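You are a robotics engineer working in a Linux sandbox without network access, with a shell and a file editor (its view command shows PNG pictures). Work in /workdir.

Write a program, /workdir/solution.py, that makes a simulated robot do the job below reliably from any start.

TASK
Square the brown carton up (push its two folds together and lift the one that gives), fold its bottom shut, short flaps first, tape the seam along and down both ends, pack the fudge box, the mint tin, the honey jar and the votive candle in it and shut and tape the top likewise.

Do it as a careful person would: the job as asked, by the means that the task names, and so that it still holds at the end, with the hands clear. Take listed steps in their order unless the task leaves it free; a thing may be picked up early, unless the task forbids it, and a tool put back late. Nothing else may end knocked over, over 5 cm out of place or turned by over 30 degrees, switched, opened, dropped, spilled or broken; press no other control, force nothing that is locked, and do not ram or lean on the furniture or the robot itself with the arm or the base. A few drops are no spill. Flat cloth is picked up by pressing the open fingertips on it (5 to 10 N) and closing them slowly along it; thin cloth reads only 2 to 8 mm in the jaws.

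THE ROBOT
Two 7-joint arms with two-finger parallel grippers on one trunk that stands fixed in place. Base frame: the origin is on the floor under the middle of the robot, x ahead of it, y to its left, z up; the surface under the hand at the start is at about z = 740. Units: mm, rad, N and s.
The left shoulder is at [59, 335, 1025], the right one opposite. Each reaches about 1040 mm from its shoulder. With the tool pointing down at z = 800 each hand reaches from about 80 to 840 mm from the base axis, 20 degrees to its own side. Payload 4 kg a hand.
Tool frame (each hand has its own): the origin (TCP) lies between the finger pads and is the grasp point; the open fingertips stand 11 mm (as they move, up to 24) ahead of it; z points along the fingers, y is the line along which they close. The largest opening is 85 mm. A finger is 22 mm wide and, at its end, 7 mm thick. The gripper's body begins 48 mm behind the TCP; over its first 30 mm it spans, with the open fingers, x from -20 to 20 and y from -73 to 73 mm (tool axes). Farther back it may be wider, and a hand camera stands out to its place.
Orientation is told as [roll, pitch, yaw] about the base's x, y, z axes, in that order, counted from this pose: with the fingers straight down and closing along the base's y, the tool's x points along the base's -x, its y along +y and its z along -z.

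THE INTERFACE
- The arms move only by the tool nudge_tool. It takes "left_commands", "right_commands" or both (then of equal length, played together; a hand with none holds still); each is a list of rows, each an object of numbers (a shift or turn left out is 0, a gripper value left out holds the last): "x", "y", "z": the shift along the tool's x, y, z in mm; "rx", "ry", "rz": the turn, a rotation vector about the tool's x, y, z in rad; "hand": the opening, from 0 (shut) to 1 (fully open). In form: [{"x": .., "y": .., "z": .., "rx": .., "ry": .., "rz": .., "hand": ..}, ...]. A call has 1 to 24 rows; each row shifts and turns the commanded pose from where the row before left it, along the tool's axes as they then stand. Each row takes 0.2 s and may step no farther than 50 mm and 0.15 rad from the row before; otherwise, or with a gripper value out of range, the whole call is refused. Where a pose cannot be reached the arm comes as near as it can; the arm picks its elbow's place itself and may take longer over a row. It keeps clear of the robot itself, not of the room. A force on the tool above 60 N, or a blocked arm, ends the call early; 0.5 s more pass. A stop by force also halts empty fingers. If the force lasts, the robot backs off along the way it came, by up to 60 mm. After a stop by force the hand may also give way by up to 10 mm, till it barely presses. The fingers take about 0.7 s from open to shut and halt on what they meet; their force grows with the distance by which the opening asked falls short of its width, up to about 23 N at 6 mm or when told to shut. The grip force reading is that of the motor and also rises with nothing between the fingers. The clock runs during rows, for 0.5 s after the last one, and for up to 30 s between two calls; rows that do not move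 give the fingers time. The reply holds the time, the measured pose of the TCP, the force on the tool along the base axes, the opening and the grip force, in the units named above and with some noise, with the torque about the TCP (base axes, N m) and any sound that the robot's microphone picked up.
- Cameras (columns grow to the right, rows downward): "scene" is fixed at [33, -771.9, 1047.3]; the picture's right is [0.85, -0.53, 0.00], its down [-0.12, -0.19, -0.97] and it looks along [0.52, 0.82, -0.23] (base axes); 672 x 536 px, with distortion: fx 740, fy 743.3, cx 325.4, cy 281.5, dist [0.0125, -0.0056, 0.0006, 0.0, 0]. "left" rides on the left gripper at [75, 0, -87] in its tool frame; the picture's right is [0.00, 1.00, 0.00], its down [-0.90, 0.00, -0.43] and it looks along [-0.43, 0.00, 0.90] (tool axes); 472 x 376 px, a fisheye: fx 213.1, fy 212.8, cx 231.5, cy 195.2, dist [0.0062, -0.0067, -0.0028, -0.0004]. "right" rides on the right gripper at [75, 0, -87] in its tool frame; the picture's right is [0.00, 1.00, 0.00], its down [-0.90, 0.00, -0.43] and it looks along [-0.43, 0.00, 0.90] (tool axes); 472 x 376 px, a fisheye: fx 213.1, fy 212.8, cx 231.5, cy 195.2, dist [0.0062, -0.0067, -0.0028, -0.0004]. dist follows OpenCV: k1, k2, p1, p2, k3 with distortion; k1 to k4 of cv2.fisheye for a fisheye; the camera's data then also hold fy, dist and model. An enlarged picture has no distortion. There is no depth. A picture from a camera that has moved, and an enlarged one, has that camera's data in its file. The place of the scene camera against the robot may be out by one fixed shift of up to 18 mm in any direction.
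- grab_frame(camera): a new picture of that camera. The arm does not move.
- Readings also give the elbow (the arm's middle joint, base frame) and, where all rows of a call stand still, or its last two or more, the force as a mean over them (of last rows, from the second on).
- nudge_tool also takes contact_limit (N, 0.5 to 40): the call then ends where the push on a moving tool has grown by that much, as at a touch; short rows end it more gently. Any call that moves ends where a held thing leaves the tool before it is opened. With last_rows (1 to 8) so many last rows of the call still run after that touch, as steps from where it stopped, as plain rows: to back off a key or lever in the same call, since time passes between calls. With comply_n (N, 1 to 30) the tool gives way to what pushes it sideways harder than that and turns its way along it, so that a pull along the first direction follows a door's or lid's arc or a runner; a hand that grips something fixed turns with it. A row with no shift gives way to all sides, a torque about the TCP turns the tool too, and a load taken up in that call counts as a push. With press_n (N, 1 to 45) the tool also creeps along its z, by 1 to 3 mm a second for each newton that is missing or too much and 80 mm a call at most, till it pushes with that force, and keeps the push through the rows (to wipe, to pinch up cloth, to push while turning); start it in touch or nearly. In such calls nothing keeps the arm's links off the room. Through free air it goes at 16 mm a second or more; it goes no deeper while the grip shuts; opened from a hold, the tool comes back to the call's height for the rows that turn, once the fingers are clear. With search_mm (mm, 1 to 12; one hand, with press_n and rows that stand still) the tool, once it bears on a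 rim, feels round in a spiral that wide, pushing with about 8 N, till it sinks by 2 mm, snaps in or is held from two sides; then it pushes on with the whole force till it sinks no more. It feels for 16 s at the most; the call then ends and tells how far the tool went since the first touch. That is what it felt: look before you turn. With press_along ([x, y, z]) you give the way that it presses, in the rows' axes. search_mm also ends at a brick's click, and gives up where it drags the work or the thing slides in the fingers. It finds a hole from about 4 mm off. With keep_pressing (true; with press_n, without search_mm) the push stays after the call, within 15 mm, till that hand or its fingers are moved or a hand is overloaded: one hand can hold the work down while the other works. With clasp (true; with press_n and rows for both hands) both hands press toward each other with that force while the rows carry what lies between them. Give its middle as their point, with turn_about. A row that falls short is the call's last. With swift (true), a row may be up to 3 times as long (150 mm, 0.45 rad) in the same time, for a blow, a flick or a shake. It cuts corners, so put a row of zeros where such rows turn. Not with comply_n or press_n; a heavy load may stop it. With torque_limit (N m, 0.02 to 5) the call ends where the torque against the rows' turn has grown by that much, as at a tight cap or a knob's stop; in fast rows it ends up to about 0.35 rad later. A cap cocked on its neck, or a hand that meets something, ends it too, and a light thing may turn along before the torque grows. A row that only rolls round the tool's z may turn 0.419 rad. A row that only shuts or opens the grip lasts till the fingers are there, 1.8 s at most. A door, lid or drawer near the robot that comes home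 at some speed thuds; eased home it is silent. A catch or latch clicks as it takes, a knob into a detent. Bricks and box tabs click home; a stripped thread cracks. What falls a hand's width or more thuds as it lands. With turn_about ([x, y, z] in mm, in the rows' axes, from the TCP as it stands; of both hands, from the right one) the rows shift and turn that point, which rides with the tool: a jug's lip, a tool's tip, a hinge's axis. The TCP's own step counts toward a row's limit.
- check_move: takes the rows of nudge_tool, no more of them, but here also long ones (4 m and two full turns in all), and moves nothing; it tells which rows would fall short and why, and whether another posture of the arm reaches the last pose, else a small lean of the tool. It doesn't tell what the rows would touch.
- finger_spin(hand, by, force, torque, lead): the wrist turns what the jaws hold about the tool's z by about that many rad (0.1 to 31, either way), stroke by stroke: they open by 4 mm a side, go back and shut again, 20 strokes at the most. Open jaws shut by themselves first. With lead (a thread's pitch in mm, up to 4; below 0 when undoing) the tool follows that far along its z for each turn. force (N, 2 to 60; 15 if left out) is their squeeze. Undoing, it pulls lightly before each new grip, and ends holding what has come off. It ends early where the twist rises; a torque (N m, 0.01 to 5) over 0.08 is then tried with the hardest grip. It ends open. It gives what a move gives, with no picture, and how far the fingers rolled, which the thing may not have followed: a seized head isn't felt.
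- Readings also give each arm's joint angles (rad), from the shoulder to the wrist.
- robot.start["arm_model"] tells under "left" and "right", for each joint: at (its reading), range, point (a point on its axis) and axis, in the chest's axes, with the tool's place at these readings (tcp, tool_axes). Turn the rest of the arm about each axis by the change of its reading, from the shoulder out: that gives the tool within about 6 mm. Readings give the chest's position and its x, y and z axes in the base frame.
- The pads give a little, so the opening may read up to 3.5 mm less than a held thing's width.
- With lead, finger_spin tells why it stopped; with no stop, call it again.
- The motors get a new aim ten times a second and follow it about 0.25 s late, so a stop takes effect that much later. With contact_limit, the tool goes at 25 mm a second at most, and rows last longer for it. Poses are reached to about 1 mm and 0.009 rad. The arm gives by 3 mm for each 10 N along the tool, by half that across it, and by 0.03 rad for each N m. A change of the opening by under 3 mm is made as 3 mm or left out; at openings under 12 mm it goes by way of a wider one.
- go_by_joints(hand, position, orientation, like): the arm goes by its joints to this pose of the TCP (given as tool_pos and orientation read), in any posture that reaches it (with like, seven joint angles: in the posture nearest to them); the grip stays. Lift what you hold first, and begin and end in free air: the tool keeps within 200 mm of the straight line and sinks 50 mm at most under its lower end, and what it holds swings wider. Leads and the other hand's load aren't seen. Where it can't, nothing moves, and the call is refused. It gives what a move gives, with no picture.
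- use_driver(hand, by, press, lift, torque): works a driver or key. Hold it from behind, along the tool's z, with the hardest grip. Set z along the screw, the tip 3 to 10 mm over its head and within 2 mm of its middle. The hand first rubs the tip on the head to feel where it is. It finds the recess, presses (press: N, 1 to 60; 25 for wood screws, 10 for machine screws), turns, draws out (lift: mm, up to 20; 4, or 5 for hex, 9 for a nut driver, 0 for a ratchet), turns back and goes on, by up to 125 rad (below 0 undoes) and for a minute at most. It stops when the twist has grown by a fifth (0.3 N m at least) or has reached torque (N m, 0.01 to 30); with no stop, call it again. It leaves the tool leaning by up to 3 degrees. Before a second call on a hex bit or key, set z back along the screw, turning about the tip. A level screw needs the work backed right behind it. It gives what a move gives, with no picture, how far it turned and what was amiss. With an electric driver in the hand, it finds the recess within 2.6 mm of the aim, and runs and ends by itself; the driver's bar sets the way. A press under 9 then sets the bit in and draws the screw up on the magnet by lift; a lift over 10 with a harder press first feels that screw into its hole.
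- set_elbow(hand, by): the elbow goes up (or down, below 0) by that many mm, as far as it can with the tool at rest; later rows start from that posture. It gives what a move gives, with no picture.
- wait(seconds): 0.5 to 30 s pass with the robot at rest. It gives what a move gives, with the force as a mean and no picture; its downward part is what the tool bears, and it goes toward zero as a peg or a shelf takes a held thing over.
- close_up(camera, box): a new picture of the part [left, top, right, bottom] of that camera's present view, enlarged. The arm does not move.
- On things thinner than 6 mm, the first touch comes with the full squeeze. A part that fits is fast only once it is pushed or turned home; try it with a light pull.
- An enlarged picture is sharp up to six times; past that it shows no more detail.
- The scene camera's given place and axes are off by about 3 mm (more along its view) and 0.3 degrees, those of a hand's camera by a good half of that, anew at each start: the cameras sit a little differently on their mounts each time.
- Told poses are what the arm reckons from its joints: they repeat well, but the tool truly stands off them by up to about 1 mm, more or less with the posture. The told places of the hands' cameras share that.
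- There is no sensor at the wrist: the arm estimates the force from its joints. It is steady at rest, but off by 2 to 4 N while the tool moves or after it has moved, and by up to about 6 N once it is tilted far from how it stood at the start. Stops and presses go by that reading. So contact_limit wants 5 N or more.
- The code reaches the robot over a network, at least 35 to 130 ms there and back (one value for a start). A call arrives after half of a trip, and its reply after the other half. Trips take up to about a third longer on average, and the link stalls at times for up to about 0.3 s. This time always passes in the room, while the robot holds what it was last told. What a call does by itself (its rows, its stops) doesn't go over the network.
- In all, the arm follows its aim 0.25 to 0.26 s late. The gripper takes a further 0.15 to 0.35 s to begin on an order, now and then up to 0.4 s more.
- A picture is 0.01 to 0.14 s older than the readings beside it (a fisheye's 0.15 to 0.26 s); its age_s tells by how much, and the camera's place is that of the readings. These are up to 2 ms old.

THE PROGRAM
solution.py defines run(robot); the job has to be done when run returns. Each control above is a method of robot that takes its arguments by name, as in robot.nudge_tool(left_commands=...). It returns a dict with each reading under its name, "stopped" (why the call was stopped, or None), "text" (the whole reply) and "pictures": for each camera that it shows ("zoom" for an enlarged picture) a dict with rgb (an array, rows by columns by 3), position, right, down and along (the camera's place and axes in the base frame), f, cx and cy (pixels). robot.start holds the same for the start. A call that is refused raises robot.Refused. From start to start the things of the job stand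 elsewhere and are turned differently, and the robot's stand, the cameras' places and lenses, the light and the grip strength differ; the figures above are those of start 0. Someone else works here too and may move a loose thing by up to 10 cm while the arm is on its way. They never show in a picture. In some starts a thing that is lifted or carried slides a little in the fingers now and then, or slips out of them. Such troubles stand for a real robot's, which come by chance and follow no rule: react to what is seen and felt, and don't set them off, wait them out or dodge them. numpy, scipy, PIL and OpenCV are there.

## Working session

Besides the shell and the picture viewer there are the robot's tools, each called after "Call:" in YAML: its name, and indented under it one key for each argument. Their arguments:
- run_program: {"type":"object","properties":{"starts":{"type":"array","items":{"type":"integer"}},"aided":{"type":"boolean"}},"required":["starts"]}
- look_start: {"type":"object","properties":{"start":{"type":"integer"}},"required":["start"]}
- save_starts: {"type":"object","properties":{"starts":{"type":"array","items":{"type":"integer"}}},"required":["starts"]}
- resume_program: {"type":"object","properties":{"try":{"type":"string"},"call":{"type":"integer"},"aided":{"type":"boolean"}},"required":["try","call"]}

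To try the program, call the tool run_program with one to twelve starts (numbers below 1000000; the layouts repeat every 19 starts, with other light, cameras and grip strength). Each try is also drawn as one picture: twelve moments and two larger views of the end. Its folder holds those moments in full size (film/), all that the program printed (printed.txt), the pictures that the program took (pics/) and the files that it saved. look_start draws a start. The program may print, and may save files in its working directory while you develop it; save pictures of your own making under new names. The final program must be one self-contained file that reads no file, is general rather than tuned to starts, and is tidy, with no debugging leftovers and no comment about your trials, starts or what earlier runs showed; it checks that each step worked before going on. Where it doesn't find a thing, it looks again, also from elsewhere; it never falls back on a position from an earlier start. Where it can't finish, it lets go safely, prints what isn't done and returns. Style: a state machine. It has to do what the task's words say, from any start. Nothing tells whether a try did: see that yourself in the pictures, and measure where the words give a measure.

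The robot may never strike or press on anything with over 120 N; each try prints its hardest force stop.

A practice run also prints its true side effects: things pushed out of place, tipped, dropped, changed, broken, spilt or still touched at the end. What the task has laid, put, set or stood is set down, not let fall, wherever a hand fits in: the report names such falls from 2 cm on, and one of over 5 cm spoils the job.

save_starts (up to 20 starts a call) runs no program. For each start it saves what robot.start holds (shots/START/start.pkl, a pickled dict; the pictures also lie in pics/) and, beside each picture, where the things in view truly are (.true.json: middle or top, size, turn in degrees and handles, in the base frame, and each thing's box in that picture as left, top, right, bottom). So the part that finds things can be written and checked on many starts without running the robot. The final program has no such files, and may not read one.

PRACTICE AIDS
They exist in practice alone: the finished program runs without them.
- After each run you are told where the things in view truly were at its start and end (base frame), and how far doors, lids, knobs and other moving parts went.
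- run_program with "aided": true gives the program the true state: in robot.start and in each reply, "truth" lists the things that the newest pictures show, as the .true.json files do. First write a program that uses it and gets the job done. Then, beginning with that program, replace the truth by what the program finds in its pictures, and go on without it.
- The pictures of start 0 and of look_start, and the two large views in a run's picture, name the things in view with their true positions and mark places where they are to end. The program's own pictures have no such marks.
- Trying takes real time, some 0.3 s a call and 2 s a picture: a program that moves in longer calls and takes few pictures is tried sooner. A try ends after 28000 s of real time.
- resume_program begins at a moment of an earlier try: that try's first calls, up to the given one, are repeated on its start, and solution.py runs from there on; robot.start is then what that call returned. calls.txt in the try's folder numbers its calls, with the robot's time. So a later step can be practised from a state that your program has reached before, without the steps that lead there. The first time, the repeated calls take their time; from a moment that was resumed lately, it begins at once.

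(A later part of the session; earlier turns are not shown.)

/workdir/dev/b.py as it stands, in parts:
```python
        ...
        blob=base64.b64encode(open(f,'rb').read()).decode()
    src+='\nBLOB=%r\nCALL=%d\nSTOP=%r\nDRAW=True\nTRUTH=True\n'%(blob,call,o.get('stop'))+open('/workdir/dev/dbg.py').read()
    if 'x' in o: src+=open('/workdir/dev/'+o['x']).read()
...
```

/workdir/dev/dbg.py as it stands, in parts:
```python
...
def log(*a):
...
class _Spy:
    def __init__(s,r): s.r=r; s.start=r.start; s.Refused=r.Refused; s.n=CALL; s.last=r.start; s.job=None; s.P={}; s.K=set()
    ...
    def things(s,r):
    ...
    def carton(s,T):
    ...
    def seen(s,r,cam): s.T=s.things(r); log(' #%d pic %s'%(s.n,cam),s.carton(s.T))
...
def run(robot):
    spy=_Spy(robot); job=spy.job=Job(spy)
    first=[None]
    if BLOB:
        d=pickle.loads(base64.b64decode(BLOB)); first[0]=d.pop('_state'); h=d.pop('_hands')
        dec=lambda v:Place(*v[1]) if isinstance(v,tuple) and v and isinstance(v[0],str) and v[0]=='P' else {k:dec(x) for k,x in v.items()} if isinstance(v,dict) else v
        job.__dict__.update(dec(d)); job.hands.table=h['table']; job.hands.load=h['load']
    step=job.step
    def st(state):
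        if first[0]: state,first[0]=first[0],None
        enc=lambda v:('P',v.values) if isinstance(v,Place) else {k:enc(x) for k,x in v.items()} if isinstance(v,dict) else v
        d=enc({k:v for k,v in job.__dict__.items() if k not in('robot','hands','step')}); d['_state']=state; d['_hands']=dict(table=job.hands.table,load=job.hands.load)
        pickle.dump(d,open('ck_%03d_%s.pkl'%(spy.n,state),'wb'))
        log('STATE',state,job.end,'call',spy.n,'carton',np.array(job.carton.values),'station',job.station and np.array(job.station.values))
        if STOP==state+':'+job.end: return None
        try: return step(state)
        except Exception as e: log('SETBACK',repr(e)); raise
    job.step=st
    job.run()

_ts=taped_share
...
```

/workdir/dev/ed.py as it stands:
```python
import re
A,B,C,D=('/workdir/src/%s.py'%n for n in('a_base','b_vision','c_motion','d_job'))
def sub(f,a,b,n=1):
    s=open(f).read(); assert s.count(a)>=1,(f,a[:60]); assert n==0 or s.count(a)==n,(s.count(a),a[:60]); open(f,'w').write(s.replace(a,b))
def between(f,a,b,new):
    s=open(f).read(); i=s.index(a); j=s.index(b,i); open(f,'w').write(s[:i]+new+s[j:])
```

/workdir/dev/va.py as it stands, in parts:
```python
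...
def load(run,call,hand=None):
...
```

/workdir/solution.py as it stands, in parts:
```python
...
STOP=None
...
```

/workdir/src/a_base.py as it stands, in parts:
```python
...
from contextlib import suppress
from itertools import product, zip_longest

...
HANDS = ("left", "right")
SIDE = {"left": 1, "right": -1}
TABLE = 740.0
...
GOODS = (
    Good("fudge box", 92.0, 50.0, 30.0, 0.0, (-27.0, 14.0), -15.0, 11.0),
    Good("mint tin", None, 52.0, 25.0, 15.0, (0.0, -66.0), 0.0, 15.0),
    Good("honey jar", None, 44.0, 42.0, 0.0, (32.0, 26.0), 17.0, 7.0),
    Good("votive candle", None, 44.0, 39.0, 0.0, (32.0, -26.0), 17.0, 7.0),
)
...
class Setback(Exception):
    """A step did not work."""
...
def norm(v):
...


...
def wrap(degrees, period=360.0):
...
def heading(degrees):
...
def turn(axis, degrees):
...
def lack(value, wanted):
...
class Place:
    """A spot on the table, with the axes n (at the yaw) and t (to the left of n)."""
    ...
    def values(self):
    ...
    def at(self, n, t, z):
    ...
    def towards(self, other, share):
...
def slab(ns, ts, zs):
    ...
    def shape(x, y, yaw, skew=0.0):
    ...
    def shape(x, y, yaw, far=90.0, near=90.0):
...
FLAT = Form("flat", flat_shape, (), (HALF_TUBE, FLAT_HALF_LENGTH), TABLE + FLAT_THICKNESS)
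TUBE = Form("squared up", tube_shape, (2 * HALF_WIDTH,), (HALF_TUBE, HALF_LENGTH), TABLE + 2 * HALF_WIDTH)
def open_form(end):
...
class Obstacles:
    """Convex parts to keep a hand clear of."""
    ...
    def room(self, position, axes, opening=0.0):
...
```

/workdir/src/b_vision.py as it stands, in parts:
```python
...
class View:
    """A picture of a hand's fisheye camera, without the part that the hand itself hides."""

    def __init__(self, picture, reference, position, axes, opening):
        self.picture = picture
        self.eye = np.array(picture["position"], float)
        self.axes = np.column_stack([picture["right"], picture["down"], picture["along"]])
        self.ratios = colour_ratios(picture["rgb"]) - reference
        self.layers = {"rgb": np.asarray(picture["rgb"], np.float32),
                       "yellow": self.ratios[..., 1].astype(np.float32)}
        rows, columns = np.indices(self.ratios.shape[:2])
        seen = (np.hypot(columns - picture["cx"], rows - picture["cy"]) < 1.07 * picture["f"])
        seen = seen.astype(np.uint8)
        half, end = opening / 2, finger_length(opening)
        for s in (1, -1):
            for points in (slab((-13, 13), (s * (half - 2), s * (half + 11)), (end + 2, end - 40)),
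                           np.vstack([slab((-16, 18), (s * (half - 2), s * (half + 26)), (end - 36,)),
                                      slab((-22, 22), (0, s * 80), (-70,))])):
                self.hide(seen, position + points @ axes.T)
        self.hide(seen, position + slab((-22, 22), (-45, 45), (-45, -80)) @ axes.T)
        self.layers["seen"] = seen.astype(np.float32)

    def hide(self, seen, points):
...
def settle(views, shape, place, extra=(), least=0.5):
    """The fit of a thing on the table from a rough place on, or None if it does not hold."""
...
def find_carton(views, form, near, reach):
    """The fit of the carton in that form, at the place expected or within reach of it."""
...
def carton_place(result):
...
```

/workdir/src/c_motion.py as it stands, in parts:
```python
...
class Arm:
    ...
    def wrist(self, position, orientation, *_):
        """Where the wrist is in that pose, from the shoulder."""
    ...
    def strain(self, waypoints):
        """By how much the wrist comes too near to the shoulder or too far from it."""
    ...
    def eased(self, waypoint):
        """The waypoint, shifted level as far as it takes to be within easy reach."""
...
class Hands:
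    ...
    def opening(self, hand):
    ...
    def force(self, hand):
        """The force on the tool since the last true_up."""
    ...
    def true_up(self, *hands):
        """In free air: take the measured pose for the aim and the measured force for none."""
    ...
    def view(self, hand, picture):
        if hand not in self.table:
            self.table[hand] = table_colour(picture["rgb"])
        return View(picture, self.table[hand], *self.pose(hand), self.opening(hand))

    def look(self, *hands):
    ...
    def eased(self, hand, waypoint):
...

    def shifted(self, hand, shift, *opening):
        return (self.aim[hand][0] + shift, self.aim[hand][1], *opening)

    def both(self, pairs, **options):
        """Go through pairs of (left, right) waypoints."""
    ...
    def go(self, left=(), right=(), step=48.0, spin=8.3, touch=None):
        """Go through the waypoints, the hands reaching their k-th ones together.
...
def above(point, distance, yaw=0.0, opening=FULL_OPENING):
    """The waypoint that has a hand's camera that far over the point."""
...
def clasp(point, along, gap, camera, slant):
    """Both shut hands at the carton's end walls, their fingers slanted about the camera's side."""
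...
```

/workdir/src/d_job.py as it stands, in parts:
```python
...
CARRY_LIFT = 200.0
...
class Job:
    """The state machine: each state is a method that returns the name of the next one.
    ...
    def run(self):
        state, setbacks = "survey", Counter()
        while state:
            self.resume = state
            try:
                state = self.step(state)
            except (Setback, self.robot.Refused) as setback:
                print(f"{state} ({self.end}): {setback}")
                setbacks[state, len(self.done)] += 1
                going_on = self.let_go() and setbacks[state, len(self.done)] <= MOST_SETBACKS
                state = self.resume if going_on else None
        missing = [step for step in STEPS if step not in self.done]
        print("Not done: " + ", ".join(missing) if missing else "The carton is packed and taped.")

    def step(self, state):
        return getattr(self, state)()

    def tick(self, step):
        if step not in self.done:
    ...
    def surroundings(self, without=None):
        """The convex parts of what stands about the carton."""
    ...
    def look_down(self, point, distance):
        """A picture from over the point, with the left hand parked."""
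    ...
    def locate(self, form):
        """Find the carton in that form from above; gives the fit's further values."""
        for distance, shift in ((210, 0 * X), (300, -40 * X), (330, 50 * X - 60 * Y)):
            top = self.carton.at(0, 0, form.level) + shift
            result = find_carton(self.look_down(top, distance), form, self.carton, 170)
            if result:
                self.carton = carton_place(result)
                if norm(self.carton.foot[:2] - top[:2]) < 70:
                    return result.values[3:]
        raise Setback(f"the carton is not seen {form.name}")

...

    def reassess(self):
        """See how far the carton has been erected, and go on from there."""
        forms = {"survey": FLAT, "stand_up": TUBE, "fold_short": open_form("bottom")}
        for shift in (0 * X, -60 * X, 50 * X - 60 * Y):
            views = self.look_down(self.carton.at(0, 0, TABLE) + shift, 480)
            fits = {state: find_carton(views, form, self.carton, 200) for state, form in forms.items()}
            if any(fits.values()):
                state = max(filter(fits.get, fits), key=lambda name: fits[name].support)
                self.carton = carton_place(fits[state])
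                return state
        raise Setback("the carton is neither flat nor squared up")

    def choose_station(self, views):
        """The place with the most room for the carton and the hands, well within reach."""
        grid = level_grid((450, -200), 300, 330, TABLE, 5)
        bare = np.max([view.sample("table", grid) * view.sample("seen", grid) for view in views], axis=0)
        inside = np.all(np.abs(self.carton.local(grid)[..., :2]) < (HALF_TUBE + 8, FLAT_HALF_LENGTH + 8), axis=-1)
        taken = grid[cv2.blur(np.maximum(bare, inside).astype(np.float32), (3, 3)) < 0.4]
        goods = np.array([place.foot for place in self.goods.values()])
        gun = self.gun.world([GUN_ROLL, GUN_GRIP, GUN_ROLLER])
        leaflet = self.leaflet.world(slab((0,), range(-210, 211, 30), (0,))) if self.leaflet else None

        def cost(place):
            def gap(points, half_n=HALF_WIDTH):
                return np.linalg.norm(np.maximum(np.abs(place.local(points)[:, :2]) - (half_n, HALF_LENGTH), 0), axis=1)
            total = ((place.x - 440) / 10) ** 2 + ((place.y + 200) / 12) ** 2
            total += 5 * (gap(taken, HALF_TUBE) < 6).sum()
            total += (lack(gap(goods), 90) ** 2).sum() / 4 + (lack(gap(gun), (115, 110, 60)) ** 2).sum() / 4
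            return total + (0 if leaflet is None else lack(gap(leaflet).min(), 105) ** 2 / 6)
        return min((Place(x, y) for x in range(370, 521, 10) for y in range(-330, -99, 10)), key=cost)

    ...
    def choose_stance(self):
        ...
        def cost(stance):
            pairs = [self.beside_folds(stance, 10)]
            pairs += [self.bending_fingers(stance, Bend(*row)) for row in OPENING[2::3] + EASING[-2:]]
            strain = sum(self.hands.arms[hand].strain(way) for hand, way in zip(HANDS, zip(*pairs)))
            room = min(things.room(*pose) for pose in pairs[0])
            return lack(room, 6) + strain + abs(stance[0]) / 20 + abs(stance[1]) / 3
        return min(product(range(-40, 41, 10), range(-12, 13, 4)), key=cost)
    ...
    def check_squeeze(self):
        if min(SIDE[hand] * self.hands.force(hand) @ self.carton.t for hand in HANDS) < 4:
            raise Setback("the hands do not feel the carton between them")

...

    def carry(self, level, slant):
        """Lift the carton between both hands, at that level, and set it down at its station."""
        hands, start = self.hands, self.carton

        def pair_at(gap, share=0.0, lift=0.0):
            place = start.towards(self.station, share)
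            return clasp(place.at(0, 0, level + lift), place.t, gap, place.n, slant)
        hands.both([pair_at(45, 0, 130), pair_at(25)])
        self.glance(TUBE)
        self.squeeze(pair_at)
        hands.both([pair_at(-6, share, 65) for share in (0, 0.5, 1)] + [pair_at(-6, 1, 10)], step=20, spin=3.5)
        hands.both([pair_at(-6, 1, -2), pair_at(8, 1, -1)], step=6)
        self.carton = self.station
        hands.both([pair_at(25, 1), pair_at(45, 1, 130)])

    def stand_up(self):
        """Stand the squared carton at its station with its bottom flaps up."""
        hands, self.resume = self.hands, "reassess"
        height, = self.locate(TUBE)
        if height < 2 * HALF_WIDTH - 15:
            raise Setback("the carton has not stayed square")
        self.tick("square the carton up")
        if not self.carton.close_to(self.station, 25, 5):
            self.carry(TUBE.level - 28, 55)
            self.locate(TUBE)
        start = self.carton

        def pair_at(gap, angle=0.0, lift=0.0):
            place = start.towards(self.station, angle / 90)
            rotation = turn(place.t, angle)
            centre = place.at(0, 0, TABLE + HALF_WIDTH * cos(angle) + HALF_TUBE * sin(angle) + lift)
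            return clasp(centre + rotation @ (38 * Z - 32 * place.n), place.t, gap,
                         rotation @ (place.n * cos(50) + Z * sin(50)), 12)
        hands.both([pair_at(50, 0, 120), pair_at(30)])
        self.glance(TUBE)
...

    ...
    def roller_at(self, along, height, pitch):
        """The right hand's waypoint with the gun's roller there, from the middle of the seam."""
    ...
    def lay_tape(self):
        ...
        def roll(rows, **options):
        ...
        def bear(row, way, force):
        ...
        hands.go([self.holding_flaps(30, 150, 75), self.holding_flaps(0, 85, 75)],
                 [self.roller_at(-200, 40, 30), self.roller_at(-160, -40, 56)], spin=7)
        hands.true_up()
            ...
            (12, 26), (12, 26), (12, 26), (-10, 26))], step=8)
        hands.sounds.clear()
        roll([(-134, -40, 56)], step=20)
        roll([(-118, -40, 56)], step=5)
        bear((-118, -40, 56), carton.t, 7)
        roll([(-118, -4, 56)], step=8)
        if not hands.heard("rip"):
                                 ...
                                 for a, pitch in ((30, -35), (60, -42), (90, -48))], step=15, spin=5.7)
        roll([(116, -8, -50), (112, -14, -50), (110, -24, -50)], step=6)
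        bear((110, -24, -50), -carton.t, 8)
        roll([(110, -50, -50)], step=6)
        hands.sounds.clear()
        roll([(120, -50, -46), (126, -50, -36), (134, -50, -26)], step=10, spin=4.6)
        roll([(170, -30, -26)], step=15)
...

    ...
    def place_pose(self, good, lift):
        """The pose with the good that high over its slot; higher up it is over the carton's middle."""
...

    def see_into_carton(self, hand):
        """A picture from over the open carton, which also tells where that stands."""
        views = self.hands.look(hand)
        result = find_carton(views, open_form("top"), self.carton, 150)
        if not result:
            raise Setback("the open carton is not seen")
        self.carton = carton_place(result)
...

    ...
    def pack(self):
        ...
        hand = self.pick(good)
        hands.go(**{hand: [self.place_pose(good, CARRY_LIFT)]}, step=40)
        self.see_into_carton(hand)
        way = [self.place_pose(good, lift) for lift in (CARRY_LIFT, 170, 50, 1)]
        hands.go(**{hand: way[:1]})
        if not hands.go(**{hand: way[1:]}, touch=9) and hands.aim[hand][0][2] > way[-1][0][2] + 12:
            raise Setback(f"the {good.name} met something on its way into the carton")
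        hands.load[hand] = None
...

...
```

```bash
cd /workdir; for k in 1 2 3 4 7 9 11 12 13 14 17 18; do echo -n "$k: "; grep -E " (squeeze:|square_up:10(39|40|38))" runs/052_start$k/log.txt | sed -E 's/.*(squeeze|square_up):[0-9]+ +L F\[([^]]*)\].*R F\[([^]]*)\].*/\1(\2|\3)/' | tr '\n' ' '; echo; done; grep -n "square_up:" runs/052_start3/log.txt | cut -c1-60; ls runs/052_start3 | grep -v -E "^(fit|v_|ck_)"; cat runs/052_start3/printed.txt | tail -20
```

```text
1: square_up(9 20 -1|-10 -21 -0) 
2: square_up(-4 19 -1|4 -16 -0) squeeze(-2 8 0|2 -8 0) squeeze(-2 9 2|0 -10 -1) squeeze(-1 8 -1|-0 -8 -0) 
3: square_up(-2 22 0|1 -21 0) squeeze(-2 10 4|1 -12 -0) squeeze(-1 9 0|2 -6 2) squeeze(-1 6 1|1 -3 -1) squeeze(0 7 1|2 -6 2) 
4: square_up(3 25 -0|-0 -24 1) squeeze(1 12 2|-0 -13 3) squeeze(-2 13 -0|1 -10 0) squeeze(-1 12 -2|-1 -9 1) 
7: square_up(8 15 0|-6 -16 1) squeeze(2 8 1|-2 -9 -2) squeeze(-1 11 1|-0 -9 0) squeeze(-1 8 -0|1 -9 1) 
9: square_up(1 16 0|-1 -16 -2) squeeze(2 7 -1|-4 -7 4) squeeze(-1 9 2|0 -11 -0) squeeze(-1 8 4|2 -6 0) 
11: square_up(-5 19 -0|5 -17 -2) squeeze(-4 11 2|2 -11 -0) squeeze(-1 8 0|1 -8 1) squeeze(-0 6 1|2 -6 -1) 
12: square_up(-0 20 -0|-1 -19 -1) squeeze(-0 10 3|0 -9 -3) squeeze(0 9 -2|0 -9 2) squeeze(-1 7 -1|-1 -8 -2) 
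13: square_up(-11 22 -2|6 -18 -1) squeeze(-4 11 4|4 -12 -2) squeeze(-0 12 -1|1 -9 -1) squeeze(-6 9 -1|2 -9 -1) 
14: square_up(-9 21 -0|7 -22 0) squeeze(-5 10 -1|4 -11 -1) squeeze(-3 11 2|-1 -8 5) squeeze(0 8 -2|-0 -7 2) 
17: square_up(4 23 1|-0 -22 -1) squeeze(2 7 2|-1 -10 -2) squeeze(-2 9 2|1 -9 1) squeeze(1 8 1|1 -6 -1) 
18: square_up(4 20 -1|-3 -21 0) squeeze(2 10 2|-1 -9 -2) squeeze(-1 11 3|1 -9 0) squeeze(-1 9 0|2 -7 1) 
14: #5 t14 square_up:1028  L F[-0 0 -1] e[0 -0 0] g0 q[0.6 0
18: #9 t17 square_up:1035  L F[1 -0 -0] e[0 0 1] g0 q[0.6 0.
22: #13 t21 square_up:1038  L F[-2 22 0] e[-2 15 -4] g0 q[0.
23: #14 t24 square_up:1042  L F[-1 11 2] e[-1 6 -1] g0 q[0.7
24: #15 t29 square_up:1042  L F[0 2 -1] e[-0 -0 0] g0 q[0.0 
25: #16 t31 square_up:1042  L F[-1 12 -1] e[-1 5 -1] g0 q[0.
26: #18 t38 square_up:1044  L F[0 1 -1] e[0 -1 -0] g0 q[0.2 
27: #19 t40 square_up:1047  L F[0 2 -0] e[0 -1 -0] g0 q[-0.2
calls.txt
film
film.png
log.txt
pics
printed.txt
solution.py
turn_over (bottom): the hands do not feel the carton between them
pack (top): the fudge box has been moved
pack (top): the mint tin has been moved
pack (top): the mint tin has been moved
The carton is packed and taped.
```

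```bash
cd /workdir/dev; cp -r ../src ../src_052; cat > e53.py <<'E'
from ed import *
# view: mask a held good
sub(B,'def __init__(self, picture, reference, position, axes, opening):','def __init__(self, picture, reference, position, axes, opening, loaded=False):')
sub(B,'''        self.layers["seen"] = seen.astype(np.float32)
''','''        if loaded:
            self.hide(seen, position + slab((-50, 50), (-half - 3, half + 3), (-15, 35)) @ axes.T)
        self.layers["seen"] = seen.astype(np.float32)
''')
sub(B,'without the part that the hand itself hides.','without what the hand and its load hide.')
sub(C,'*self.pose(hand), self.opening(hand))','*self.pose(hand), self.opening(hand), bool(self.load[hand]))')
sub(C,'''    def shifted(self, hand''','''    def strain(self, pairs):
        return sum(self.arms[hand].strain(way) for hand, way in zip(HANDS, zip(*pairs)))

    def shifted(self, hand''')
sub(D,'''            strain = sum(self.hands.arms[hand].strain(way) for hand, way in zip(HANDS, zip(*pairs)))
''','')
sub(D,'return lack(room, 6) + strain + abs','return lack(room, 6) + self.hands.strain(pairs) + abs')
sub(D,'state = self.step(state)','state = getattr(self, state)()')
sub(D,'''    def step(self, state):
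        return getattr(self, state)()

''','')
between(D,'    def reassess(self):','    def choose_station','''    def reassess(self):
        """See from several places how far the carton has been erected, and go on from there."""
        forms = {"survey": FLAT, "stand_up": TUBE, "fold_short": open_form("bottom")}
        centre = self.carton.at(0, 0, TABLE)
        views = self.look_down(centre + 30 * X + 70 * Y, 480)
        for shift in (-70 * Y, 70 * X):
            views = views[-1:] + self.look_down(centre + shift, 480)
            fits = {}
            for state, form in forms.items():
                rough = find_carton(views, form, self.carton, 200)
                fits[state] = rough and settle(views, form.shape, carton_place(rough), form.extra)
            if any(fits.values()):
                state = max(filter(fits.get, fits), key=lambda name: fits[name].support)
                self.carton = carton_place(fits[state])
                return state
        raise Setback("the carton is neither flat nor squared up")

''')
sub(D,'''        if min(SIDE[hand] * self.hands.force(hand) @ self.carton.t for hand in HANDS) < 4:
''','''        pushes = [SIDE[hand] * self.hands.force(hand) @ self.carton.t for hand in HANDS]
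        if min(pushes) < 1 or sum(pushes) < 7:
''')
between(D,'    def carry(self, level, slant):',"        hands.both([pair_at(45, 0, 130), pair_at(25)])",'''    def carry(self):
        """Lift the squared carton between both hands and set it down at its station."""
        hands, start = self.hands, self.carton

        def pitched(pitch, gap, share=0.0, lift=0.0):
            place = start.towards(self.station, share)
            return clasp(place.at(0, 0, TUBE.level - 28 + lift), place.t, gap, turn(place.t, pitch) @ place.n, 55)

        def cost(pitch):
            return hands.strain([pitched(pitch, gap, share) for gap in (25, -6) for share in (0, 1)]) + abs(pitch) / 4
        pair_at = partial(pitched, min(range(-30, 31, 5), key=cost))
''')
sub(D,'self.carry(TUBE.level - 28, 55)','self.carry()')
sub(A,'from itertools import','from functools import partial\nfrom itertools import')
# tape
sub(D,'self.roller_at(-160, -40, 56)]','self.roller_at(-160, -45, 56)]')
sub(D,'''        roll([(-134, -40, 56)], step=20)
        roll([(-118, -40, 56)], step=5)
        bear((-118, -40, 56), carton.t, 7)''','''        roll([(-134, -45, 56)], step=20)
        roll([(-118, -45, 56)], step=5)
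        bear((-118, -45, 56), carton.t, 7)''')
sub(D,'''        roll([(116, -8, -50), (112, -14, -50), (110, -24, -50)], step=6)
        bear((110, -24, -50), -carton.t, 8)
        roll([(110, -50, -50)], step=6)
        hands.sounds.clear()
''','''        hands.sounds.clear()
        roll([(116, -8, -51), (112, -14, -52), (110, -28, -52)], step=6)
        bear((110, -28, -52), -carton.t, 5)
        roll([(110, -50, -52)], step=6)
''')
# look into the carton
between(D,'    def see_into_carton','        result = find_carton(views, open_form("top")','''    def see_into_carton(self, hand):
        """A picture from over the open carton, which also tells where that stands."""
        pose = above(self.carton.at(0, 0, open_form("top").level), 200)[:2]
        self.hands.go(**{hand: [self.hands.eased(hand, pose)]}, step=40)
        views = self.hands.look(hand)
''')
sub(D,'''        hands.go(**{hand: [self.place_pose(good, CARRY_LIFT)]}, step=40)
        self.see_into_carton(hand)
        way = [self.place_pose(good, lift) for lift in (CARRY_LIFT, 170, 50, 1)]
        hands.go(**{hand: way[:1]})
''','''        self.see_into_carton(hand)
        way = [self.place_pose(good, lift) for lift in (CARRY_LIFT, 170, 50, 1)]
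        hands.go(**{hand: way[:1]})
        hands.true_up()
''')
sub(D,'''        self.carton = carton_place(result)
        self.hands.true_up()
        return views''','''        self.carton = carton_place(result)
        return views''')
E
python3 e53.py; python3 - <<'E'
s=open('/workdir/dev/dbg.py').read()
a=s.index('    step=job.step\n'); b=s.index('    job.run()\n')
s=s[:a]+'''    def wrap_state(state):
        step=getattr(job,state)
        def st():
            if first[0]:
                nxt,first[0]=first[0],None; return nxt
            enc=lambda v:('P',v.values) if isinstance(v,Place) else {k:enc(x) for k,x in v.items()} if isinstance(v,dict) else v
            d=enc({k:v for k,v in job.__dict__.items() if k not in('robot','hands') and not callable(v)}); d['_state']=state; d['_hands']=dict(table=job.hands.table,load=job.hands.load)
            pickle.dump(d,open('ck_%03d_%s.pkl'%(spy.n,state),'wb'))
            log('STATE',state,job.end,'call',spy.n,'carton',np.array(job.carton.values),'station',job.station and np.array(job.station.values))
            if STOP==state+':'+job.end: return None
            try: return step()
            except Exception as e: log('SETBACK',repr(e)); raise
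        setattr(job,state,st)
    for name in 'survey reassess square_up stand_up fold_short fold_long tape seek_gun check_tape turn_over check_open pack seek_good finish'.split(): wrap_state(name)
'''+s[b:]
open('/workdir/dev/dbg.py','w').write(s)
E
cat > t6.py <<'E'
import pickle,glob,sys,json,time
exec(''.join(open(f).read() for f in sorted(glob.glob('/workdir/src/*.py'))))
sys.path.insert(0,'/workdir/dev'); from layouts import things
np.set_printoptions(precision=0,suppress=True,linewidth=200)
class R: Refused=KeyError
class V:
    def sample(s,c,g): return np.ones(g.shape[:2],np.float32)
for k in range(19):
    r=R(); r.start=pickle.load(open('/workdir/shots/%d/start.pkl'%k,'rb')); j=Job(r); T=things(k)
    c=T['brown carton']; a=c['yaw']; m=np.array(c['centre'][:2])+75*heading(a)[:2]; j.carton=Place(*m,wrap(a+90,180))
    g=T.get('green tape gun'); j.gun=Place(*g['centre'][:2],g['yaw']) if g else Place(m[0]+40,m[1]-350,0)
    l=T.get('leaflet'); j.leaflet=Place(*(np.array(l['centre'][:2])-96*heading(l['yaw']+90)[:2]),l['yaw']+90) if l else None
    for G in GOODS: j.goods[G.name]=Place(*T[G.name]['centre'][:2],T[G.name]['yaw'])
    j.station=j.choose_station([V()]); start=j.carton
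    def pitched(pitch, gap, share=0.0, lift=0.0):
        place = start.towards(j.station, share)
        return clasp(place.at(0, 0, TUBE.level - 28 + lift), place.t, gap, turn(place.t, pitch) @ place.n, 55)
    def cost(pitch):
        return j.hands.strain([pitched(pitch, gap, share) for gap in (25, -6) for share in (0, 1)]) + abs(pitch) / 4
    p=min(range(-30,31,5),key=cost); P=[pitched(p,g,s,l) for g,l in((45,130),(25,0),(-6,0),(-6,65)) for s in(0,.5,1)]
    d=[[norm(j.hands.arms[h].wrist(*q[i])) for q in P] for i,h in enumerate(HANDS)]
    O=Obstacles(j.surroundings())
    print(k,np.array(start.values),'pitch',p,'L%.0f-%.0f R%.0f-%.0f'%(min(d[0]),max(d[0]),min(d[1]),max(d[1])),'room %.0f'%min(O.room(*q) for pr in P for q in pr))
E
python3 t6.py; python3 b.py
```

```text
0 [ 436. -193.    4.] pitch 0 L421-490 R435-520 room 101
1 [ 356. -135.  -24.] pitch 15 L509-590 R284-558 room 75
2 [ 559. -323.   12.] pitch 0 L485-593 R469-709 room 86
3 [ 397. -174.    4.] pitch 0 L379-490 R406-507 room 108
4 [ 371. -110.   -2.] pitch 0 L359-435 R333-452 room 75
5 [ 422. -342.    4.] pitch 0 L476-536 R463-585 room 77
6 [ 435. -200.    0.] pitch 0 L443-490 R430-507 room 97
7 [ 473. -215.  -23.] pitch 0 L447-646 R358-508 room 89
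8 [ 385. -150.    0.] pitch 0 L379-491 R366-505 room 76
9 [559.   9.  -5.] pitch 0 L404-587 R393-530 room 83
10 [ 486. -139.   -6.] pitch 0 L444-543 R425-501 room 83
11 [ 362. -258.   13.] pitch 0 L369-505 R446-529 room 75
12 [ 538. -234.    0.] pitch 0 L476-581 R462-599 room 86
13 [ 368. -257.   19.] pitch 0 L359-496 R439-554 room 75
14 [ 347. -165.   18.] pitch 0 L286-456 R396-500 room 83
15 [ 498. -230.   10.] pitch 0 L445-502 R431-608 room 86
16 [ 448. -278.    2.] pitch 0 L451-521 R435-556 room 79
17 [ 440. -289.   -3.] pitch 0 L451-542 R440-540 room 75
18 [ 413. -249.  -10.] pitch 0 L449-537 R392-514 room 75
```

Call:
run_program:
  starts: [19,24,25,27,29,34,35,20,21,26,32,33]
  aided: true

```text
start 19: the program ran to its end; ended at 584 s after 306 calls; force stops 0; side effects: none; picture: runs/053_start19/film.png
truly, at the start (base frame, mm): brown carton middle [431.0, -118.0, 742.0], turned -86.0 degrees; fudge box middle [535.0, 70.0, 755.0], turned -25.0 degrees; brown carton inside top [386.0, -121.0, 818.0], turned -86.0 degrees; mint tin middle [408.0, 101.0, 752.0], turned 139.0 degrees; honey jar middle [459.0, 184.0, 761.0], turned -97.0 degrees; votive candle middle [539.0, 174.0, 759.0], turned -90.0 degrees; brown carton back top flap middle [530.0, -261.0, 751.0], turned to 0.0 degrees (shut 90.0, open 0.0); brown carton back wall middle [442.0, -268.0, 751.0], turned to 178.0 degrees (shut 90.0, open 0.0); brown carton front top flap middle [519.0, -112.0, 742.0], turned to 0.0 degrees (shut 90.0, open 0.0); brown carton left top flap middle [513.0, -77.0, 748.0], turned to 0.0 degrees (shut 90.0, open 0.0); brown carton right top flap middle [529.0, -297.0, 744.0], turned to -0.0 degrees (shut 90.0, open 0.0); brown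 carton left wall middle [428.0, -83.0, 748.0], turned to 2.0 degrees (shut 90.0, open 0.0); brown carton right wall middle [444.0, -303.0, 744.0], turned to 2.0 degrees (shut 90.0, open 0.0); brown carton back bottom flap middle [353.0, -274.0, 751.0], turned to 0.0 degrees (shut 90.0, open 0.0); brown carton front bottom flap middle [342.0, -125.0, 742.0], turned to 0.0 degrees (shut 90.0, open 0.0); brown carton left bottom flap middle [343.0, -89.0, 748.0], turned to 0.0 degrees (shut 90.0, open 0.0)
truly, at the end (base frame, mm): brown carton middle [526.0, -193.0, 792.0], turned -89.0 degrees; green tape gun middle [537.0, -501.0, 769.0], turned 37.0 degrees; brown carton right top flap middle [449.0, -271.0, 839.0], turned to 90.6 degrees (shut 90.0, open 0.0); brown carton left top flap middle [450.0, -124.0, 838.0], turned to 92.0 degrees (shut 90.0, open 0.0); brown carton right wall middle [451.0, -310.0, 792.0], turned to 87.4 degrees (shut 90.0, open 0.0); brown carton left wall middle [448.0, -86.0, 792.0], turned to 87.4 degrees (shut 90.0, open 0.0); brown carton back top flap middle [411.0, -201.0, 843.0], turned to 90.2 degrees (shut 90.0, open 0.0); brown carton front top flap middle [488.0, -194.0, 843.0], turned to 90.4 degrees (shut 90.0, open 0.0)
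truly, parts that move: brown carton back top flap turns from 90 (shut) to 0 (open) degrees: 0 at the start, 0 to 90.3 on the way, 90.2 at the end; brown carton back wall turns from 90 (shut) to 0 (open) degrees: 178 at the start, 45 to 178 on the way, 92.6 at the end; brown carton front top flap turns from 90 (shut) to 0 (open) degrees: 0 at the start, -1.5 to 90.4 on the way, 90.4 at the end; brown carton left top flap turns from 90 (shut) to 0 (open) degrees: 0 at the start, 0 to 152.8 on the way, 92 at the end; brown carton right top flap turns from 90 (shut) to 0 (open) degrees: -0 at the start, -0 to 150.5 on the way, 90.6 at the end; brown carton left wall turns from 90 (shut) to 0 (open) degrees: 2 at the start, 2 to 135 on the way, 87.4 at the end; brown carton right wall turns from 90 (shut) to 0 (open) degrees: 2 at the start, 2 to 135 on the way, 87.4 at the end; brown carton back bottom flap turns from 90 (shut) to 0 (open) degrees: 0 at the start, 0 to 90.4 on the way, 90 at the end
The carton is packed and taped.

start 24: the program ran to its end; ended at 651 s after 320 calls; force stops 0; side effects: none; picture: runs/053_start24/film.png
truly, at the start (base frame, mm): brown carton middle [417.0, -267.0, 742.0], turned -86.0 degrees; fudge box middle [464.0, -42.0, 755.0], turned 66.0 degrees; brown carton inside top [372.0, -270.0, 818.0], turned -86.0 degrees; mint tin middle [452.0, 122.0, 752.0], turned -136.0 degrees; honey jar middle [294.0, -90.0, 761.0], turned 102.0 degrees; votive candle middle [295.0, 16.0, 759.0], turned 15.0 degrees; brown carton back top flap middle [516.0, -410.0, 751.0], turned to 0.0 degrees (shut 90.0, open 0.0); brown carton right top flap middle [514.0, -446.0, 744.0], turned to -0.0 degrees (shut 90.0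, open 0.0); brown carton back wall middle [427.0, -417.0, 751.0], turned to 178.0 degrees (shut 90.0, open 0.0); brown carton right wall middle [430.0, -452.0, 744.0], turned to 2.0 degrees (shut 90.0, open 0.0); green tape gun middle [454.0, -636.0, 769.0], turned 5.0 degrees; brown carton left wall middle [414.0, -232.0, 748.0], turned to 2.0 degrees (shut 90.0, open 0.0); brown carton back bottom flap middle [339.0, -423.0, 751.0], turned to 0.0 degrees (shut 90.0, open 0.0); brown carton left bottom flap middle [329.0, -238.0, 748.0], turned to 0.0 degrees (shut 90.0, open 0.0); brown carton right bottom flap middle [345.0, -458.0, 744.0], turned to -0.0 degrees (shut 90.0, open 0.0); brown carton front top flap middle [505.0, -261.0, 742.0], turned to 0.0 degrees (shut 90.0, open 0.0)
truly, at the end (base frame, mm): brown carton middle [546.0, -243.0, 792.0], turned -91.0 degrees; green tape gun middle [457.0, -636.0, 769.0], turned 7.0 degrees; brown carton right top flap middle [467.0, -319.0, 839.0], turned to 90.2 degrees (shut 90.0, open 0.0); brown carton right wall middle [468.0, -357.0, 792.0], turned to 87.5 degrees (shut 90.0, open 0.0); brown carton left top flap middle [471.0, -171.0, 839.0], turned to 90.2 degrees (shut 90.0, open 0.0); brown carton left wall middle [470.0, -133.0, 792.0], turned to 87.5 degrees (shut 90.0, open 0.0); brown carton back top flap middle [430.0, -248.0, 843.0], turned to 90.2 degrees (shut 90.0, open 0.0); brown carton front top flap middle [508.0, -242.0, 843.0], turned to 90.3 degrees (shut 90.0, open 0.0)
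truly, parts that move: brown carton back top flap turns from 90 (shut) to 0 (open) degrees: 0 at the start, 0 to 90.3 on the way, 90.2 at the end; brown carton right top flap turns from 90 (shut) to 0 (open) degrees: -0 at the start, -0 to 149.8 on the way, 90.2 at the end; brown carton back wall turns from 90 (shut) to 0 (open) degrees: 178 at the start, 45 to 178 on the way, 92.5 at the end; brown carton right wall turns from 90 (shut) to 0 (open) degrees: 2 at the start, 2 to 135 on the way, 87.5 at the end; brown carton left wall turns from 90 (shut) to 0 (open) degrees: 2 at the start, 2 to 135 on the way, 87.5 at the end; brown carton back bottom flap turns from 90 (shut) to 0 (open) degrees: 0 at the start, 0 to 90.4 on the way, 90 at the end; brown carton left bottom flap turns from 90 (shut) to 0 (open) degrees: 0 at the start, 0 to 150.3 on the way, 89.7 at the end; brown carton right bottom flap turns from 90 (shut) to 0 (open) degrees: -0 at the start, -0 to 153.4 on the way, 89.7 at the end
The carton is packed and taped.

start 25: the program ran to its end; ended at 208 s after 137 calls; force stops 0; side effects: none; picture: runs/053_start25/film.png
truly, at the start (base frame, mm): brown carton middle [435.0, -125.0, 742.0], turned -90.0 degrees; fudge box middle [465.0, 105.0, 755.0], turned -111.0 degrees; brown carton inside top [390.0, -125.0, 818.0], turned -90.0 degrees; mint tin middle [608.0, -8.0, 752.0], turned -43.0 degrees; honey jar middle [637.0, 164.0, 761.0], turned -59.0 degrees; votive candle middle [367.0, 227.0, 759.0], turned -26.0 degrees; brown carton back top flap middle [524.0, -275.0, 751.0], turned to 0.0 degrees (shut 90.0, open 0.0); brown carton back wall middle [435.0, -275.0, 751.0], turned to 178.0 degrees (shut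 90.0, open 0.0); brown carton front top flap middle [524.0, -125.0, 742.0], turned to 0.0 degrees (shut 90.0, open 0.0); brown carton left top flap middle [520.0, -90.0, 748.0], turned to 0.0 degrees (shut 90.0, open 0.0); brown carton back bottom flap middle [346.0, -275.0, 751.0], turned to 0.0 degrees (shut 90.0, open 0.0); leaflet middle [779.0, -200.0, 873.0], turned -90.0 degrees; brown carton left wall middle [435.0, -90.0, 748.0], turned to 2.0 degrees (shut 90.0, open 0.0); brown carton front bottom flap middle [346.0, -125.0, 742.0], turned to 0.0 degrees (shut 90.0, open 0.0); brown carton left bottom flap middle [350.0, -90.0, 748.0], turned to 0.0 degrees (shut 90.0, open 0.0); green tape gun middle [439.0, -541.0, 769.0], turned 10.0 degrees
truly, at the end (base frame, mm): brown carton middle [365.0, -200.0, 866.0], turned -86.0 degrees; fudge box middle [465.0, 105.0, 755.0], turned -111.0 degrees; brown carton inside top [442.0, -195.0, 911.0], turned -86.0 degrees; mint tin middle [608.0, -8.0, 752.0], turned -43.0 degrees; honey jar middle [637.0, 164.0, 761.0], turned -59.0 degrees; votive candle middle [367.0, 227.0, 759.0], turned -26.0 degrees; brown carton back bottom flap middle [490.0, -198.0, 942.0], turned to 50.2 degrees (shut 90.0, open 0.0); brown carton front bottom flap middle [395.0, -198.0, 941.0], turned to 51.4 degrees (shut 90.0, open 0.0); brown carton left bottom flap middle [436.0, -125.0, 913.0], turned to 90.8 degrees (shut 90.0, open 0.0); brown carton right bottom flap middle [449.0, -272.0, 912.0], turned to 91.6 degrees (shut 90.0, open 0.0); brown carton back wall middle [519.0, -196.0, 866.0], turned to 92.6 degrees (shut 90.0, open 0.0); brown carton left wall middle [435.0, -87.0, 866.0], turned to 87.4 degrees (shut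 90.0, open 0.0); brown carton right wall middle [450.0, -310.0, 866.0], turned to 87.4 degrees (shut 90.0, open 0.0); brown carton back top flap middle [519.0, -196.0, 778.0], turned to 0.5 degrees (shut 90.0, open 0.0); brown carton left top flap middle [435.0, -87.0, 782.0], turned to 0.0 degrees (shut 90.0, open 0.0); brown carton front top flap middle [366.0, -200.0, 778.0], turned to 0.3 degrees (shut 90.0, open 0.0)
truly, parts that move: brown carton back top flap turns from 90 (shut) to 0 (open) degrees: 0 at the start, 0 to 0.6 on the way, 0.5 at the end; brown carton back wall turns from 90 (shut) to 0 (open) degrees: 178 at the start, 45 to 178 on the way, 92.6 at the end; brown carton front top flap turns from 90 (shut) to 0 (open) degrees: 0 at the start, 0 to 1.9 on the way, 0.3 at the end; brown carton left top flap turns from 90 (shut) to 0 (open) degrees: 0 at the start, 0 to 0 on the way, 0 at the end; brown carton back bottom flap turns from 90 (shut) to 0 (open) degrees: 0 at the start, 0 to 88.5 on the way, 50.2 at the end; brown carton left wall turns from 90 (shut) to 0 (open) degrees: 2 at the start, 2 to 135 on the way, 87.4 at the end; brown carton front bottom flap turns from 90 (shut) to 0 (open) degrees: 0 at the start, 0 to 90.3 on the way, 51.4 at the end; brown carton left bottom flap turns from 90 (shut) to 0 (open) degrees: 0 at the start, 0 to 150.7 on the way, 90.8 at the end
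tape (bottom): the tape gun slipped out of the right hand
tape (bottom): the tape gun is not where it was
seek_gun (bottom): the tape gun is not found
seek_gun (bottom): the tape gun is not found
seek_gun (bottom): the tape gun is not found
seek_gun (bottom): the tape gun is not found
Not done: tape the bottom, turn the carton over, pack the fudge box, pack the mint tin, pack the honey jar, pack the votive candle, fold the top shut, tape the top

start 27: the program ran to its end; ended at 645 s after 333 calls; force stops 0; side effects: none; picture: runs/053_start27/film.png
truly, at the start (base frame, mm): brown carton middle [385.0, -75.0, 742.0], turned -90.0 degrees; fudge box middle [570.0, 153.0, 755.0], turned -160.0 degrees; brown carton inside top [340.0, -75.0, 818.0], turned -90.0 degrees; mint tin middle [381.0, 174.0, 752.0], turned -168.0 degrees; honey jar middle [494.0, 275.0, 761.0], turned 158.0 degrees; votive candle middle [243.0, 197.0, 759.0], turned -108.0 degrees; brown carton back top flap middle [474.0, -225.0, 751.0], turned to 0.0 degrees (shut 90.0, open 0.0); leaflet middle [729.0, -150.0, 873.0], turned -90.0 degrees; brown carton front top flap middle [474.0, -75.0, 742.0], turned to 0.0 degrees (shut 90.0, open 0.0); brown carton back wall middle [385.0, -225.0, 751.0], turned to 178.0 degrees (shut 90.0, open 0.0); brown carton left top flap middle [470.0, -40.0, 748.0], turned to 0.0 degrees (shut 90.0, open 0.0); brown carton left wall middle [385.0, -40.0, 748.0], turned to 2.0 degrees (shut 90.0, open 0.0); brown carton back bottom flap middle [296.0, -225.0, 751.0], turned to 0.0 degrees (shut 90.0, open 0.0); brown carton front bottom flap middle [296.0, -75.0, 742.0], turned to 0.0 degrees (shut 90.0, open 0.0); brown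 carton left bottom flap middle [300.0, -40.0, 748.0], turned to 0.0 degrees (shut 90.0, open 0.0); green tape gun middle [389.0, -491.0, 769.0], turned 10.0 degrees
truly, at the end (base frame, mm): brown carton middle [533.0, -190.0, 792.0], turned -88.0 degrees; green tape gun middle [395.0, -493.0, 769.0], turned 12.0 degrees; brown carton right top flap middle [457.0, -269.0, 839.0], turned to 90.7 degrees (shut 90.0, open 0.0); brown carton left top flap middle [455.0, -122.0, 837.0], turned to 92.9 degrees (shut 90.0, open 0.0); brown carton right wall middle [459.0, -307.0, 792.0], turned to 87.4 degrees (shut 90.0, open 0.0); brown carton left wall middle [453.0, -84.0, 792.0], turned to 87.4 degrees (shut 90.0, open 0.0); brown carton back top flap middle [418.0, -200.0, 843.0], turned to 90.1 degrees (shut 90.0, open 0.0); brown carton front top flap middle [494.0, -191.0, 843.0], turned to 90.4 degrees (shut 90.0, open 0.0); brown carton back wall middle [379.0, -201.0, 792.0], turned to 92.6 degrees (shut 90.0, open 0.0)
truly, parts that move: brown carton back top flap turns from 90 (shut) to 0 (open) degrees: 0 at the start, 0 to 90.3 on the way, 90.1 at the end; brown carton front top flap turns from 90 (shut) to 0 (open) degrees: 0 at the start, -1.5 to 90.4 on the way, 90.4 at the end; brown carton back wall turns from 90 (shut) to 0 (open) degrees: 178 at the start, 45 to 178 on the way, 92.6 at the end; brown carton left top flap turns from 90 (shut) to 0 (open) degrees: 0 at the start, 0 to 154.3 on the way, 92.9 at the end; brown carton left wall turns from 90 (shut) to 0 (open) degrees: 2 at the start, 2 to 135 on the way, 87.4 at the end; brown carton back bottom flap turns from 90 (shut) to 0 (open) degrees: 0 at the start, 0 to 90.4 on the way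, 90 at the end; brown carton front bottom flap turns from 90 (shut) to 0 (open) degrees: 0 at the start, 0 to 90.4 on the way, 90 at the end; brown carton left bottom flap turns from 90 (shut) to 0 (open) degrees: 0 at the start, 0 to 152.1 on the way, 89.7 at the end
pack (top): the honey jar has been moved
The carton is packed and taped.

start 29: the program ran to its end; ended at 632 s after 320 calls; force stops 0; side effects: none; picture: runs/053_start29/film.png
truly, at the start (base frame, mm): brown carton middle [494.0, -64.0, 742.0], turned -96.0 degrees; fudge box middle [672.0, 163.0, 755.0], turned -94.0 degrees; brown carton inside top [450.0, -59.0, 818.0], turned -96.0 degrees; mint tin middle [508.0, 191.0, 752.0], turned 98.0 degrees; honey jar middle [660.0, 296.0, 761.0], turned 48.0 degrees; votive candle middle [502.0, 307.0, 759.0], turned 74.0 degrees; brown carton left wall middle [498.0, -29.0, 748.0], turned to 2.0 degrees (shut 90.0, open 0.0); brown carton left bottom flap middle [413.0, -20.0, 748.0], turned to 0.0 degrees (shut 90.0, open 0.0); brown carton front bottom flap middle [406.0, -55.0, 742.0], turned to 0.0 degrees (shut 90.0, open 0.0); brown carton back wall middle [478.0, -213.0, 751.0], turned to 178.0 degrees (shut 90.0, open 0.0); brown carton back bottom flap middle [390.0, -204.0, 751.0], turned to 0.0 degrees (shut 90.0, open 0.0); brown carton left top flap middle [582.0, -38.0, 748.0], turned to 0.0 degrees (shut 90.0, open 0.0); brown carton front top flap middle [582.0, -74.0, 742.0], turned to 0.0 degrees (shut 90.0, open 0.0); brown carton back top flap middle [566.0, -223.0, 751.0], turned to 0.0 degrees (shut 90.0, open 0.0)
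truly, at the end (base frame, mm): brown carton middle [521.0, -182.0, 792.0], turned -88.0 degrees; brown carton left top flap middle [443.0, -114.0, 839.0], turned to 90.8 degrees (shut 90.0, open 0.0); brown carton right top flap middle [446.0, -262.0, 839.0], turned to 90.6 degrees (shut 90.0, open 0.0); brown carton left wall middle [440.0, -76.0, 792.0], turned to 87.4 degrees (shut 90.0, open 0.0); brown carton right wall middle [449.0, -300.0, 792.0], turned to 87.4 degrees (shut 90.0, open 0.0); green tape gun middle [582.0, -408.0, 769.0], turned -5.0 degrees; brown carton back top flap middle [406.0, -193.0, 843.0], turned to 90.2 degrees (shut 90.0, open 0.0); brown carton front top flap middle [483.0, -183.0, 843.0], turned to 90.3 degrees (shut 90.0, open 0.0); brown carton back wall middle [368.0, -194.0, 792.0], turned to 92.6 degrees (shut 90.0, open 0.0)
truly, parts that move: brown carton left wall turns from 90 (shut) to 0 (open) degrees: 2 at the start, 2 to 135 on the way, 87.4 at the end; brown carton left bottom flap turns from 90 (shut) to 0 (open) degrees: 0 at the start, 0 to 151.1 on the way, 89.7 at the end; brown carton front bottom flap turns from 90 (shut) to 0 (open) degrees: 0 at the start, 0 to 90.3 on the way, 90 at the end; brown carton back wall turns from 90 (shut) to 0 (open) degrees: 178 at the start, 45 to 178 on the way, 92.6 at the end; brown carton back bottom flap turns from 90 (shut) to 0 (open) degrees: 0 at the start, 0 to 90.4 on the way, 90 at the end; brown carton left top flap turns from 90 (shut) to 0 (open) degrees: 0 at the start, 0 to 151 on the way, 90.8 at the end; brown carton front top flap turns from 90 (shut) to 0 (open) degrees: 0 at the start, 0 to 90.3 on the way, 90.3 at the end; brown carton back top flap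 turns from 90 (shut) to 0 (open) degrees: 0 at the start, -0.3 to 90.4 on the way, 90.2 at the end
The carton is packed and taped.

start 34: the program ran to its end; ended at 604 s after 319 calls; force stops 0; side effects: none; picture: runs/053_start34/film.png
truly, at the start (base frame, mm): brown carton middle [485.0, -156.0, 742.0], turned -80.0 degrees; fudge box middle [581.0, 67.0, 755.0], turned 152.0 degrees; brown carton inside top [441.0, -164.0, 818.0], turned -80.0 degrees; mint tin middle [319.0, 51.0, 752.0], turned -99.0 degrees; honey jar middle [428.0, 45.0, 761.0], turned -162.0 degrees; votive candle middle [312.0, 131.0, 759.0], turned 59.0 degrees; brown carton back wall middle [512.0, -304.0, 751.0], turned to 178.0 degrees (shut 90.0, open 0.0); brown carton back bottom flap middle [424.0, -320.0, 751.0], turned to 0.0 degrees (shut 90.0, open 0.0); brown carton right wall middle [518.0, -339.0, 744.0], turned to 2.0 degrees (shut 90.0, open 0.0); brown carton back top flap middle [599.0, -288.0, 751.0], turned to 0.0 degrees (shut 90.0, open 0.0); brown carton left wall middle [478.0, -122.0, 748.0], turned to 2.0 degrees (shut 90.0, open 0.0); brown carton right bottom flap middle [434.0, -354.0, 744.0], turned to -0.0 degrees (shut 90.0, open 0.0); brown carton front bottom flap middle [397.0, -172.0, 742.0], turned to 0.0 degrees (shut 90.0, open 0.0); brown carton left bottom flap middle [395.0, -137.0, 748.0], turned to 0.0 degrees (shut 90.0, open 0.0); brown carton right top flap middle [601.0, -323.0, 744.0], turned to -0.0 degrees (shut 90.0, open 0.0); brown carton front top flap middle [572.0, -140.0, 742.0], turned to 0.0 degrees (shut 90.0, open 0.0)
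truly, at the end (base frame, mm): brown carton middle [522.0, -193.0, 792.0], turned -88.0 degrees; green tape gun middle [427.0, -530.0, 769.0], turned 17.0 degrees; brown carton right top flap middle [445.0, -272.0, 839.0], turned to 90.6 degrees (shut 90.0, open 0.0); brown carton left top flap middle [445.0, -124.0, 838.0], turned to 92.3 degrees (shut 90.0, open 0.0); brown carton right wall middle [448.0, -310.0, 792.0], turned to 87.4 degrees (shut 90.0, open 0.0); brown carton left wall middle [442.0, -86.0, 792.0], turned to 87.4 degrees (shut 90.0, open 0.0); brown carton back top flap middle [407.0, -202.0, 843.0], turned to 90.2 degrees (shut 90.0, open 0.0); brown carton front top flap middle [484.0, -194.0, 843.0], turned to 90.4 degrees (shut 90.0, open 0.0)
truly, parts that move: brown carton back wall turns from 90 (shut) to 0 (open) degrees: 178 at the start, 45 to 178 on the way, 92.6 at the end; brown carton back bottom flap turns from 90 (shut) to 0 (open) degrees: 0 at the start, 0 to 90.4 on the way, 90 at the end; brown carton right wall turns from 90 (shut) to 0 (open) degrees: 2 at the start, 2 to 135 on the way, 87.4 at the end; brown carton back top flap turns from 90 (shut) to 0 (open) degrees: 0 at the start, 0 to 90.3 on the way, 90.2 at the end; brown carton left wall turns from 90 (shut) to 0 (open) degrees: 2 at the start, 2 to 135 on the way, 87.4 at the end; brown carton right bottom flap turns from 90 (shut) to 0 (open) degrees: -0 at the start, -0 to 152.7 on the way, 89.7 at the end; brown carton front bottom flap turns from 90 (shut) to 0 (open) degrees: 0 at the start, 0 to 90.3 on the way, 90 at the end; brown carton left bottom flap turns from 90 (shut) to 0 (open) degrees: 0 at the start, 0 to 151.1 on the way, 89.7 at the end
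The carton is packed and taped.

start 35: the program ran to its end; ended at 222 s after 152 calls; force stops 0; side effects: none; picture: runs/053_start35/film.png
truly, at the start (base frame, mm): brown carton middle [445.0, -203.0, 742.0], turned -88.0 degrees; fudge box middle [530.0, 53.0, 755.0], turned -156.0 degrees; brown carton inside top [401.0, -205.0, 818.0], turned -88.0 degrees; mint tin middle [419.0, 113.0, 752.0], turned 61.0 degrees; honey jar middle [504.0, 241.0, 761.0], turned -96.0 degrees; votive candle middle [416.0, -24.0, 759.0], turned 36.0 degrees; brown carton back top flap middle [540.0, -349.0, 751.0], turned to 0.0 degrees (shut 90.0, open 0.0); brown carton right top flap middle [537.0, -385.0, 744.0], turned to -0.0 degrees (shut 90.0, open 0.0); brown carton back wall middle [451.0, -353.0, 751.0], turned to 178.0 degrees (shut 90.0, open 0.0); brown carton right wall middle [452.0, -388.0, 744.0], turned to 2.0 degrees (shut 90.0, open 0.0); leaflet middle [706.0, -240.0, 873.0], turned -90.0 degrees; green tape gun middle [464.0, -574.0, 769.0], turned -1.0 degrees; brown carton right bottom flap middle [367.0, -391.0, 744.0], turned to -0.0 degrees (shut 90.0, open 0.0); brown carton back bottom flap middle [362.0, -356.0, 751.0], turned to 0.0 degrees (shut 90.0, open 0.0); brown carton front top flap middle [534.0, -200.0, 742.0], turned to 0.0 degrees (shut 90.0, open 0.0); brown carton left top flap middle [529.0, -165.0, 748.0], turned to 0.0 degrees (shut 90.0, open 0.0)
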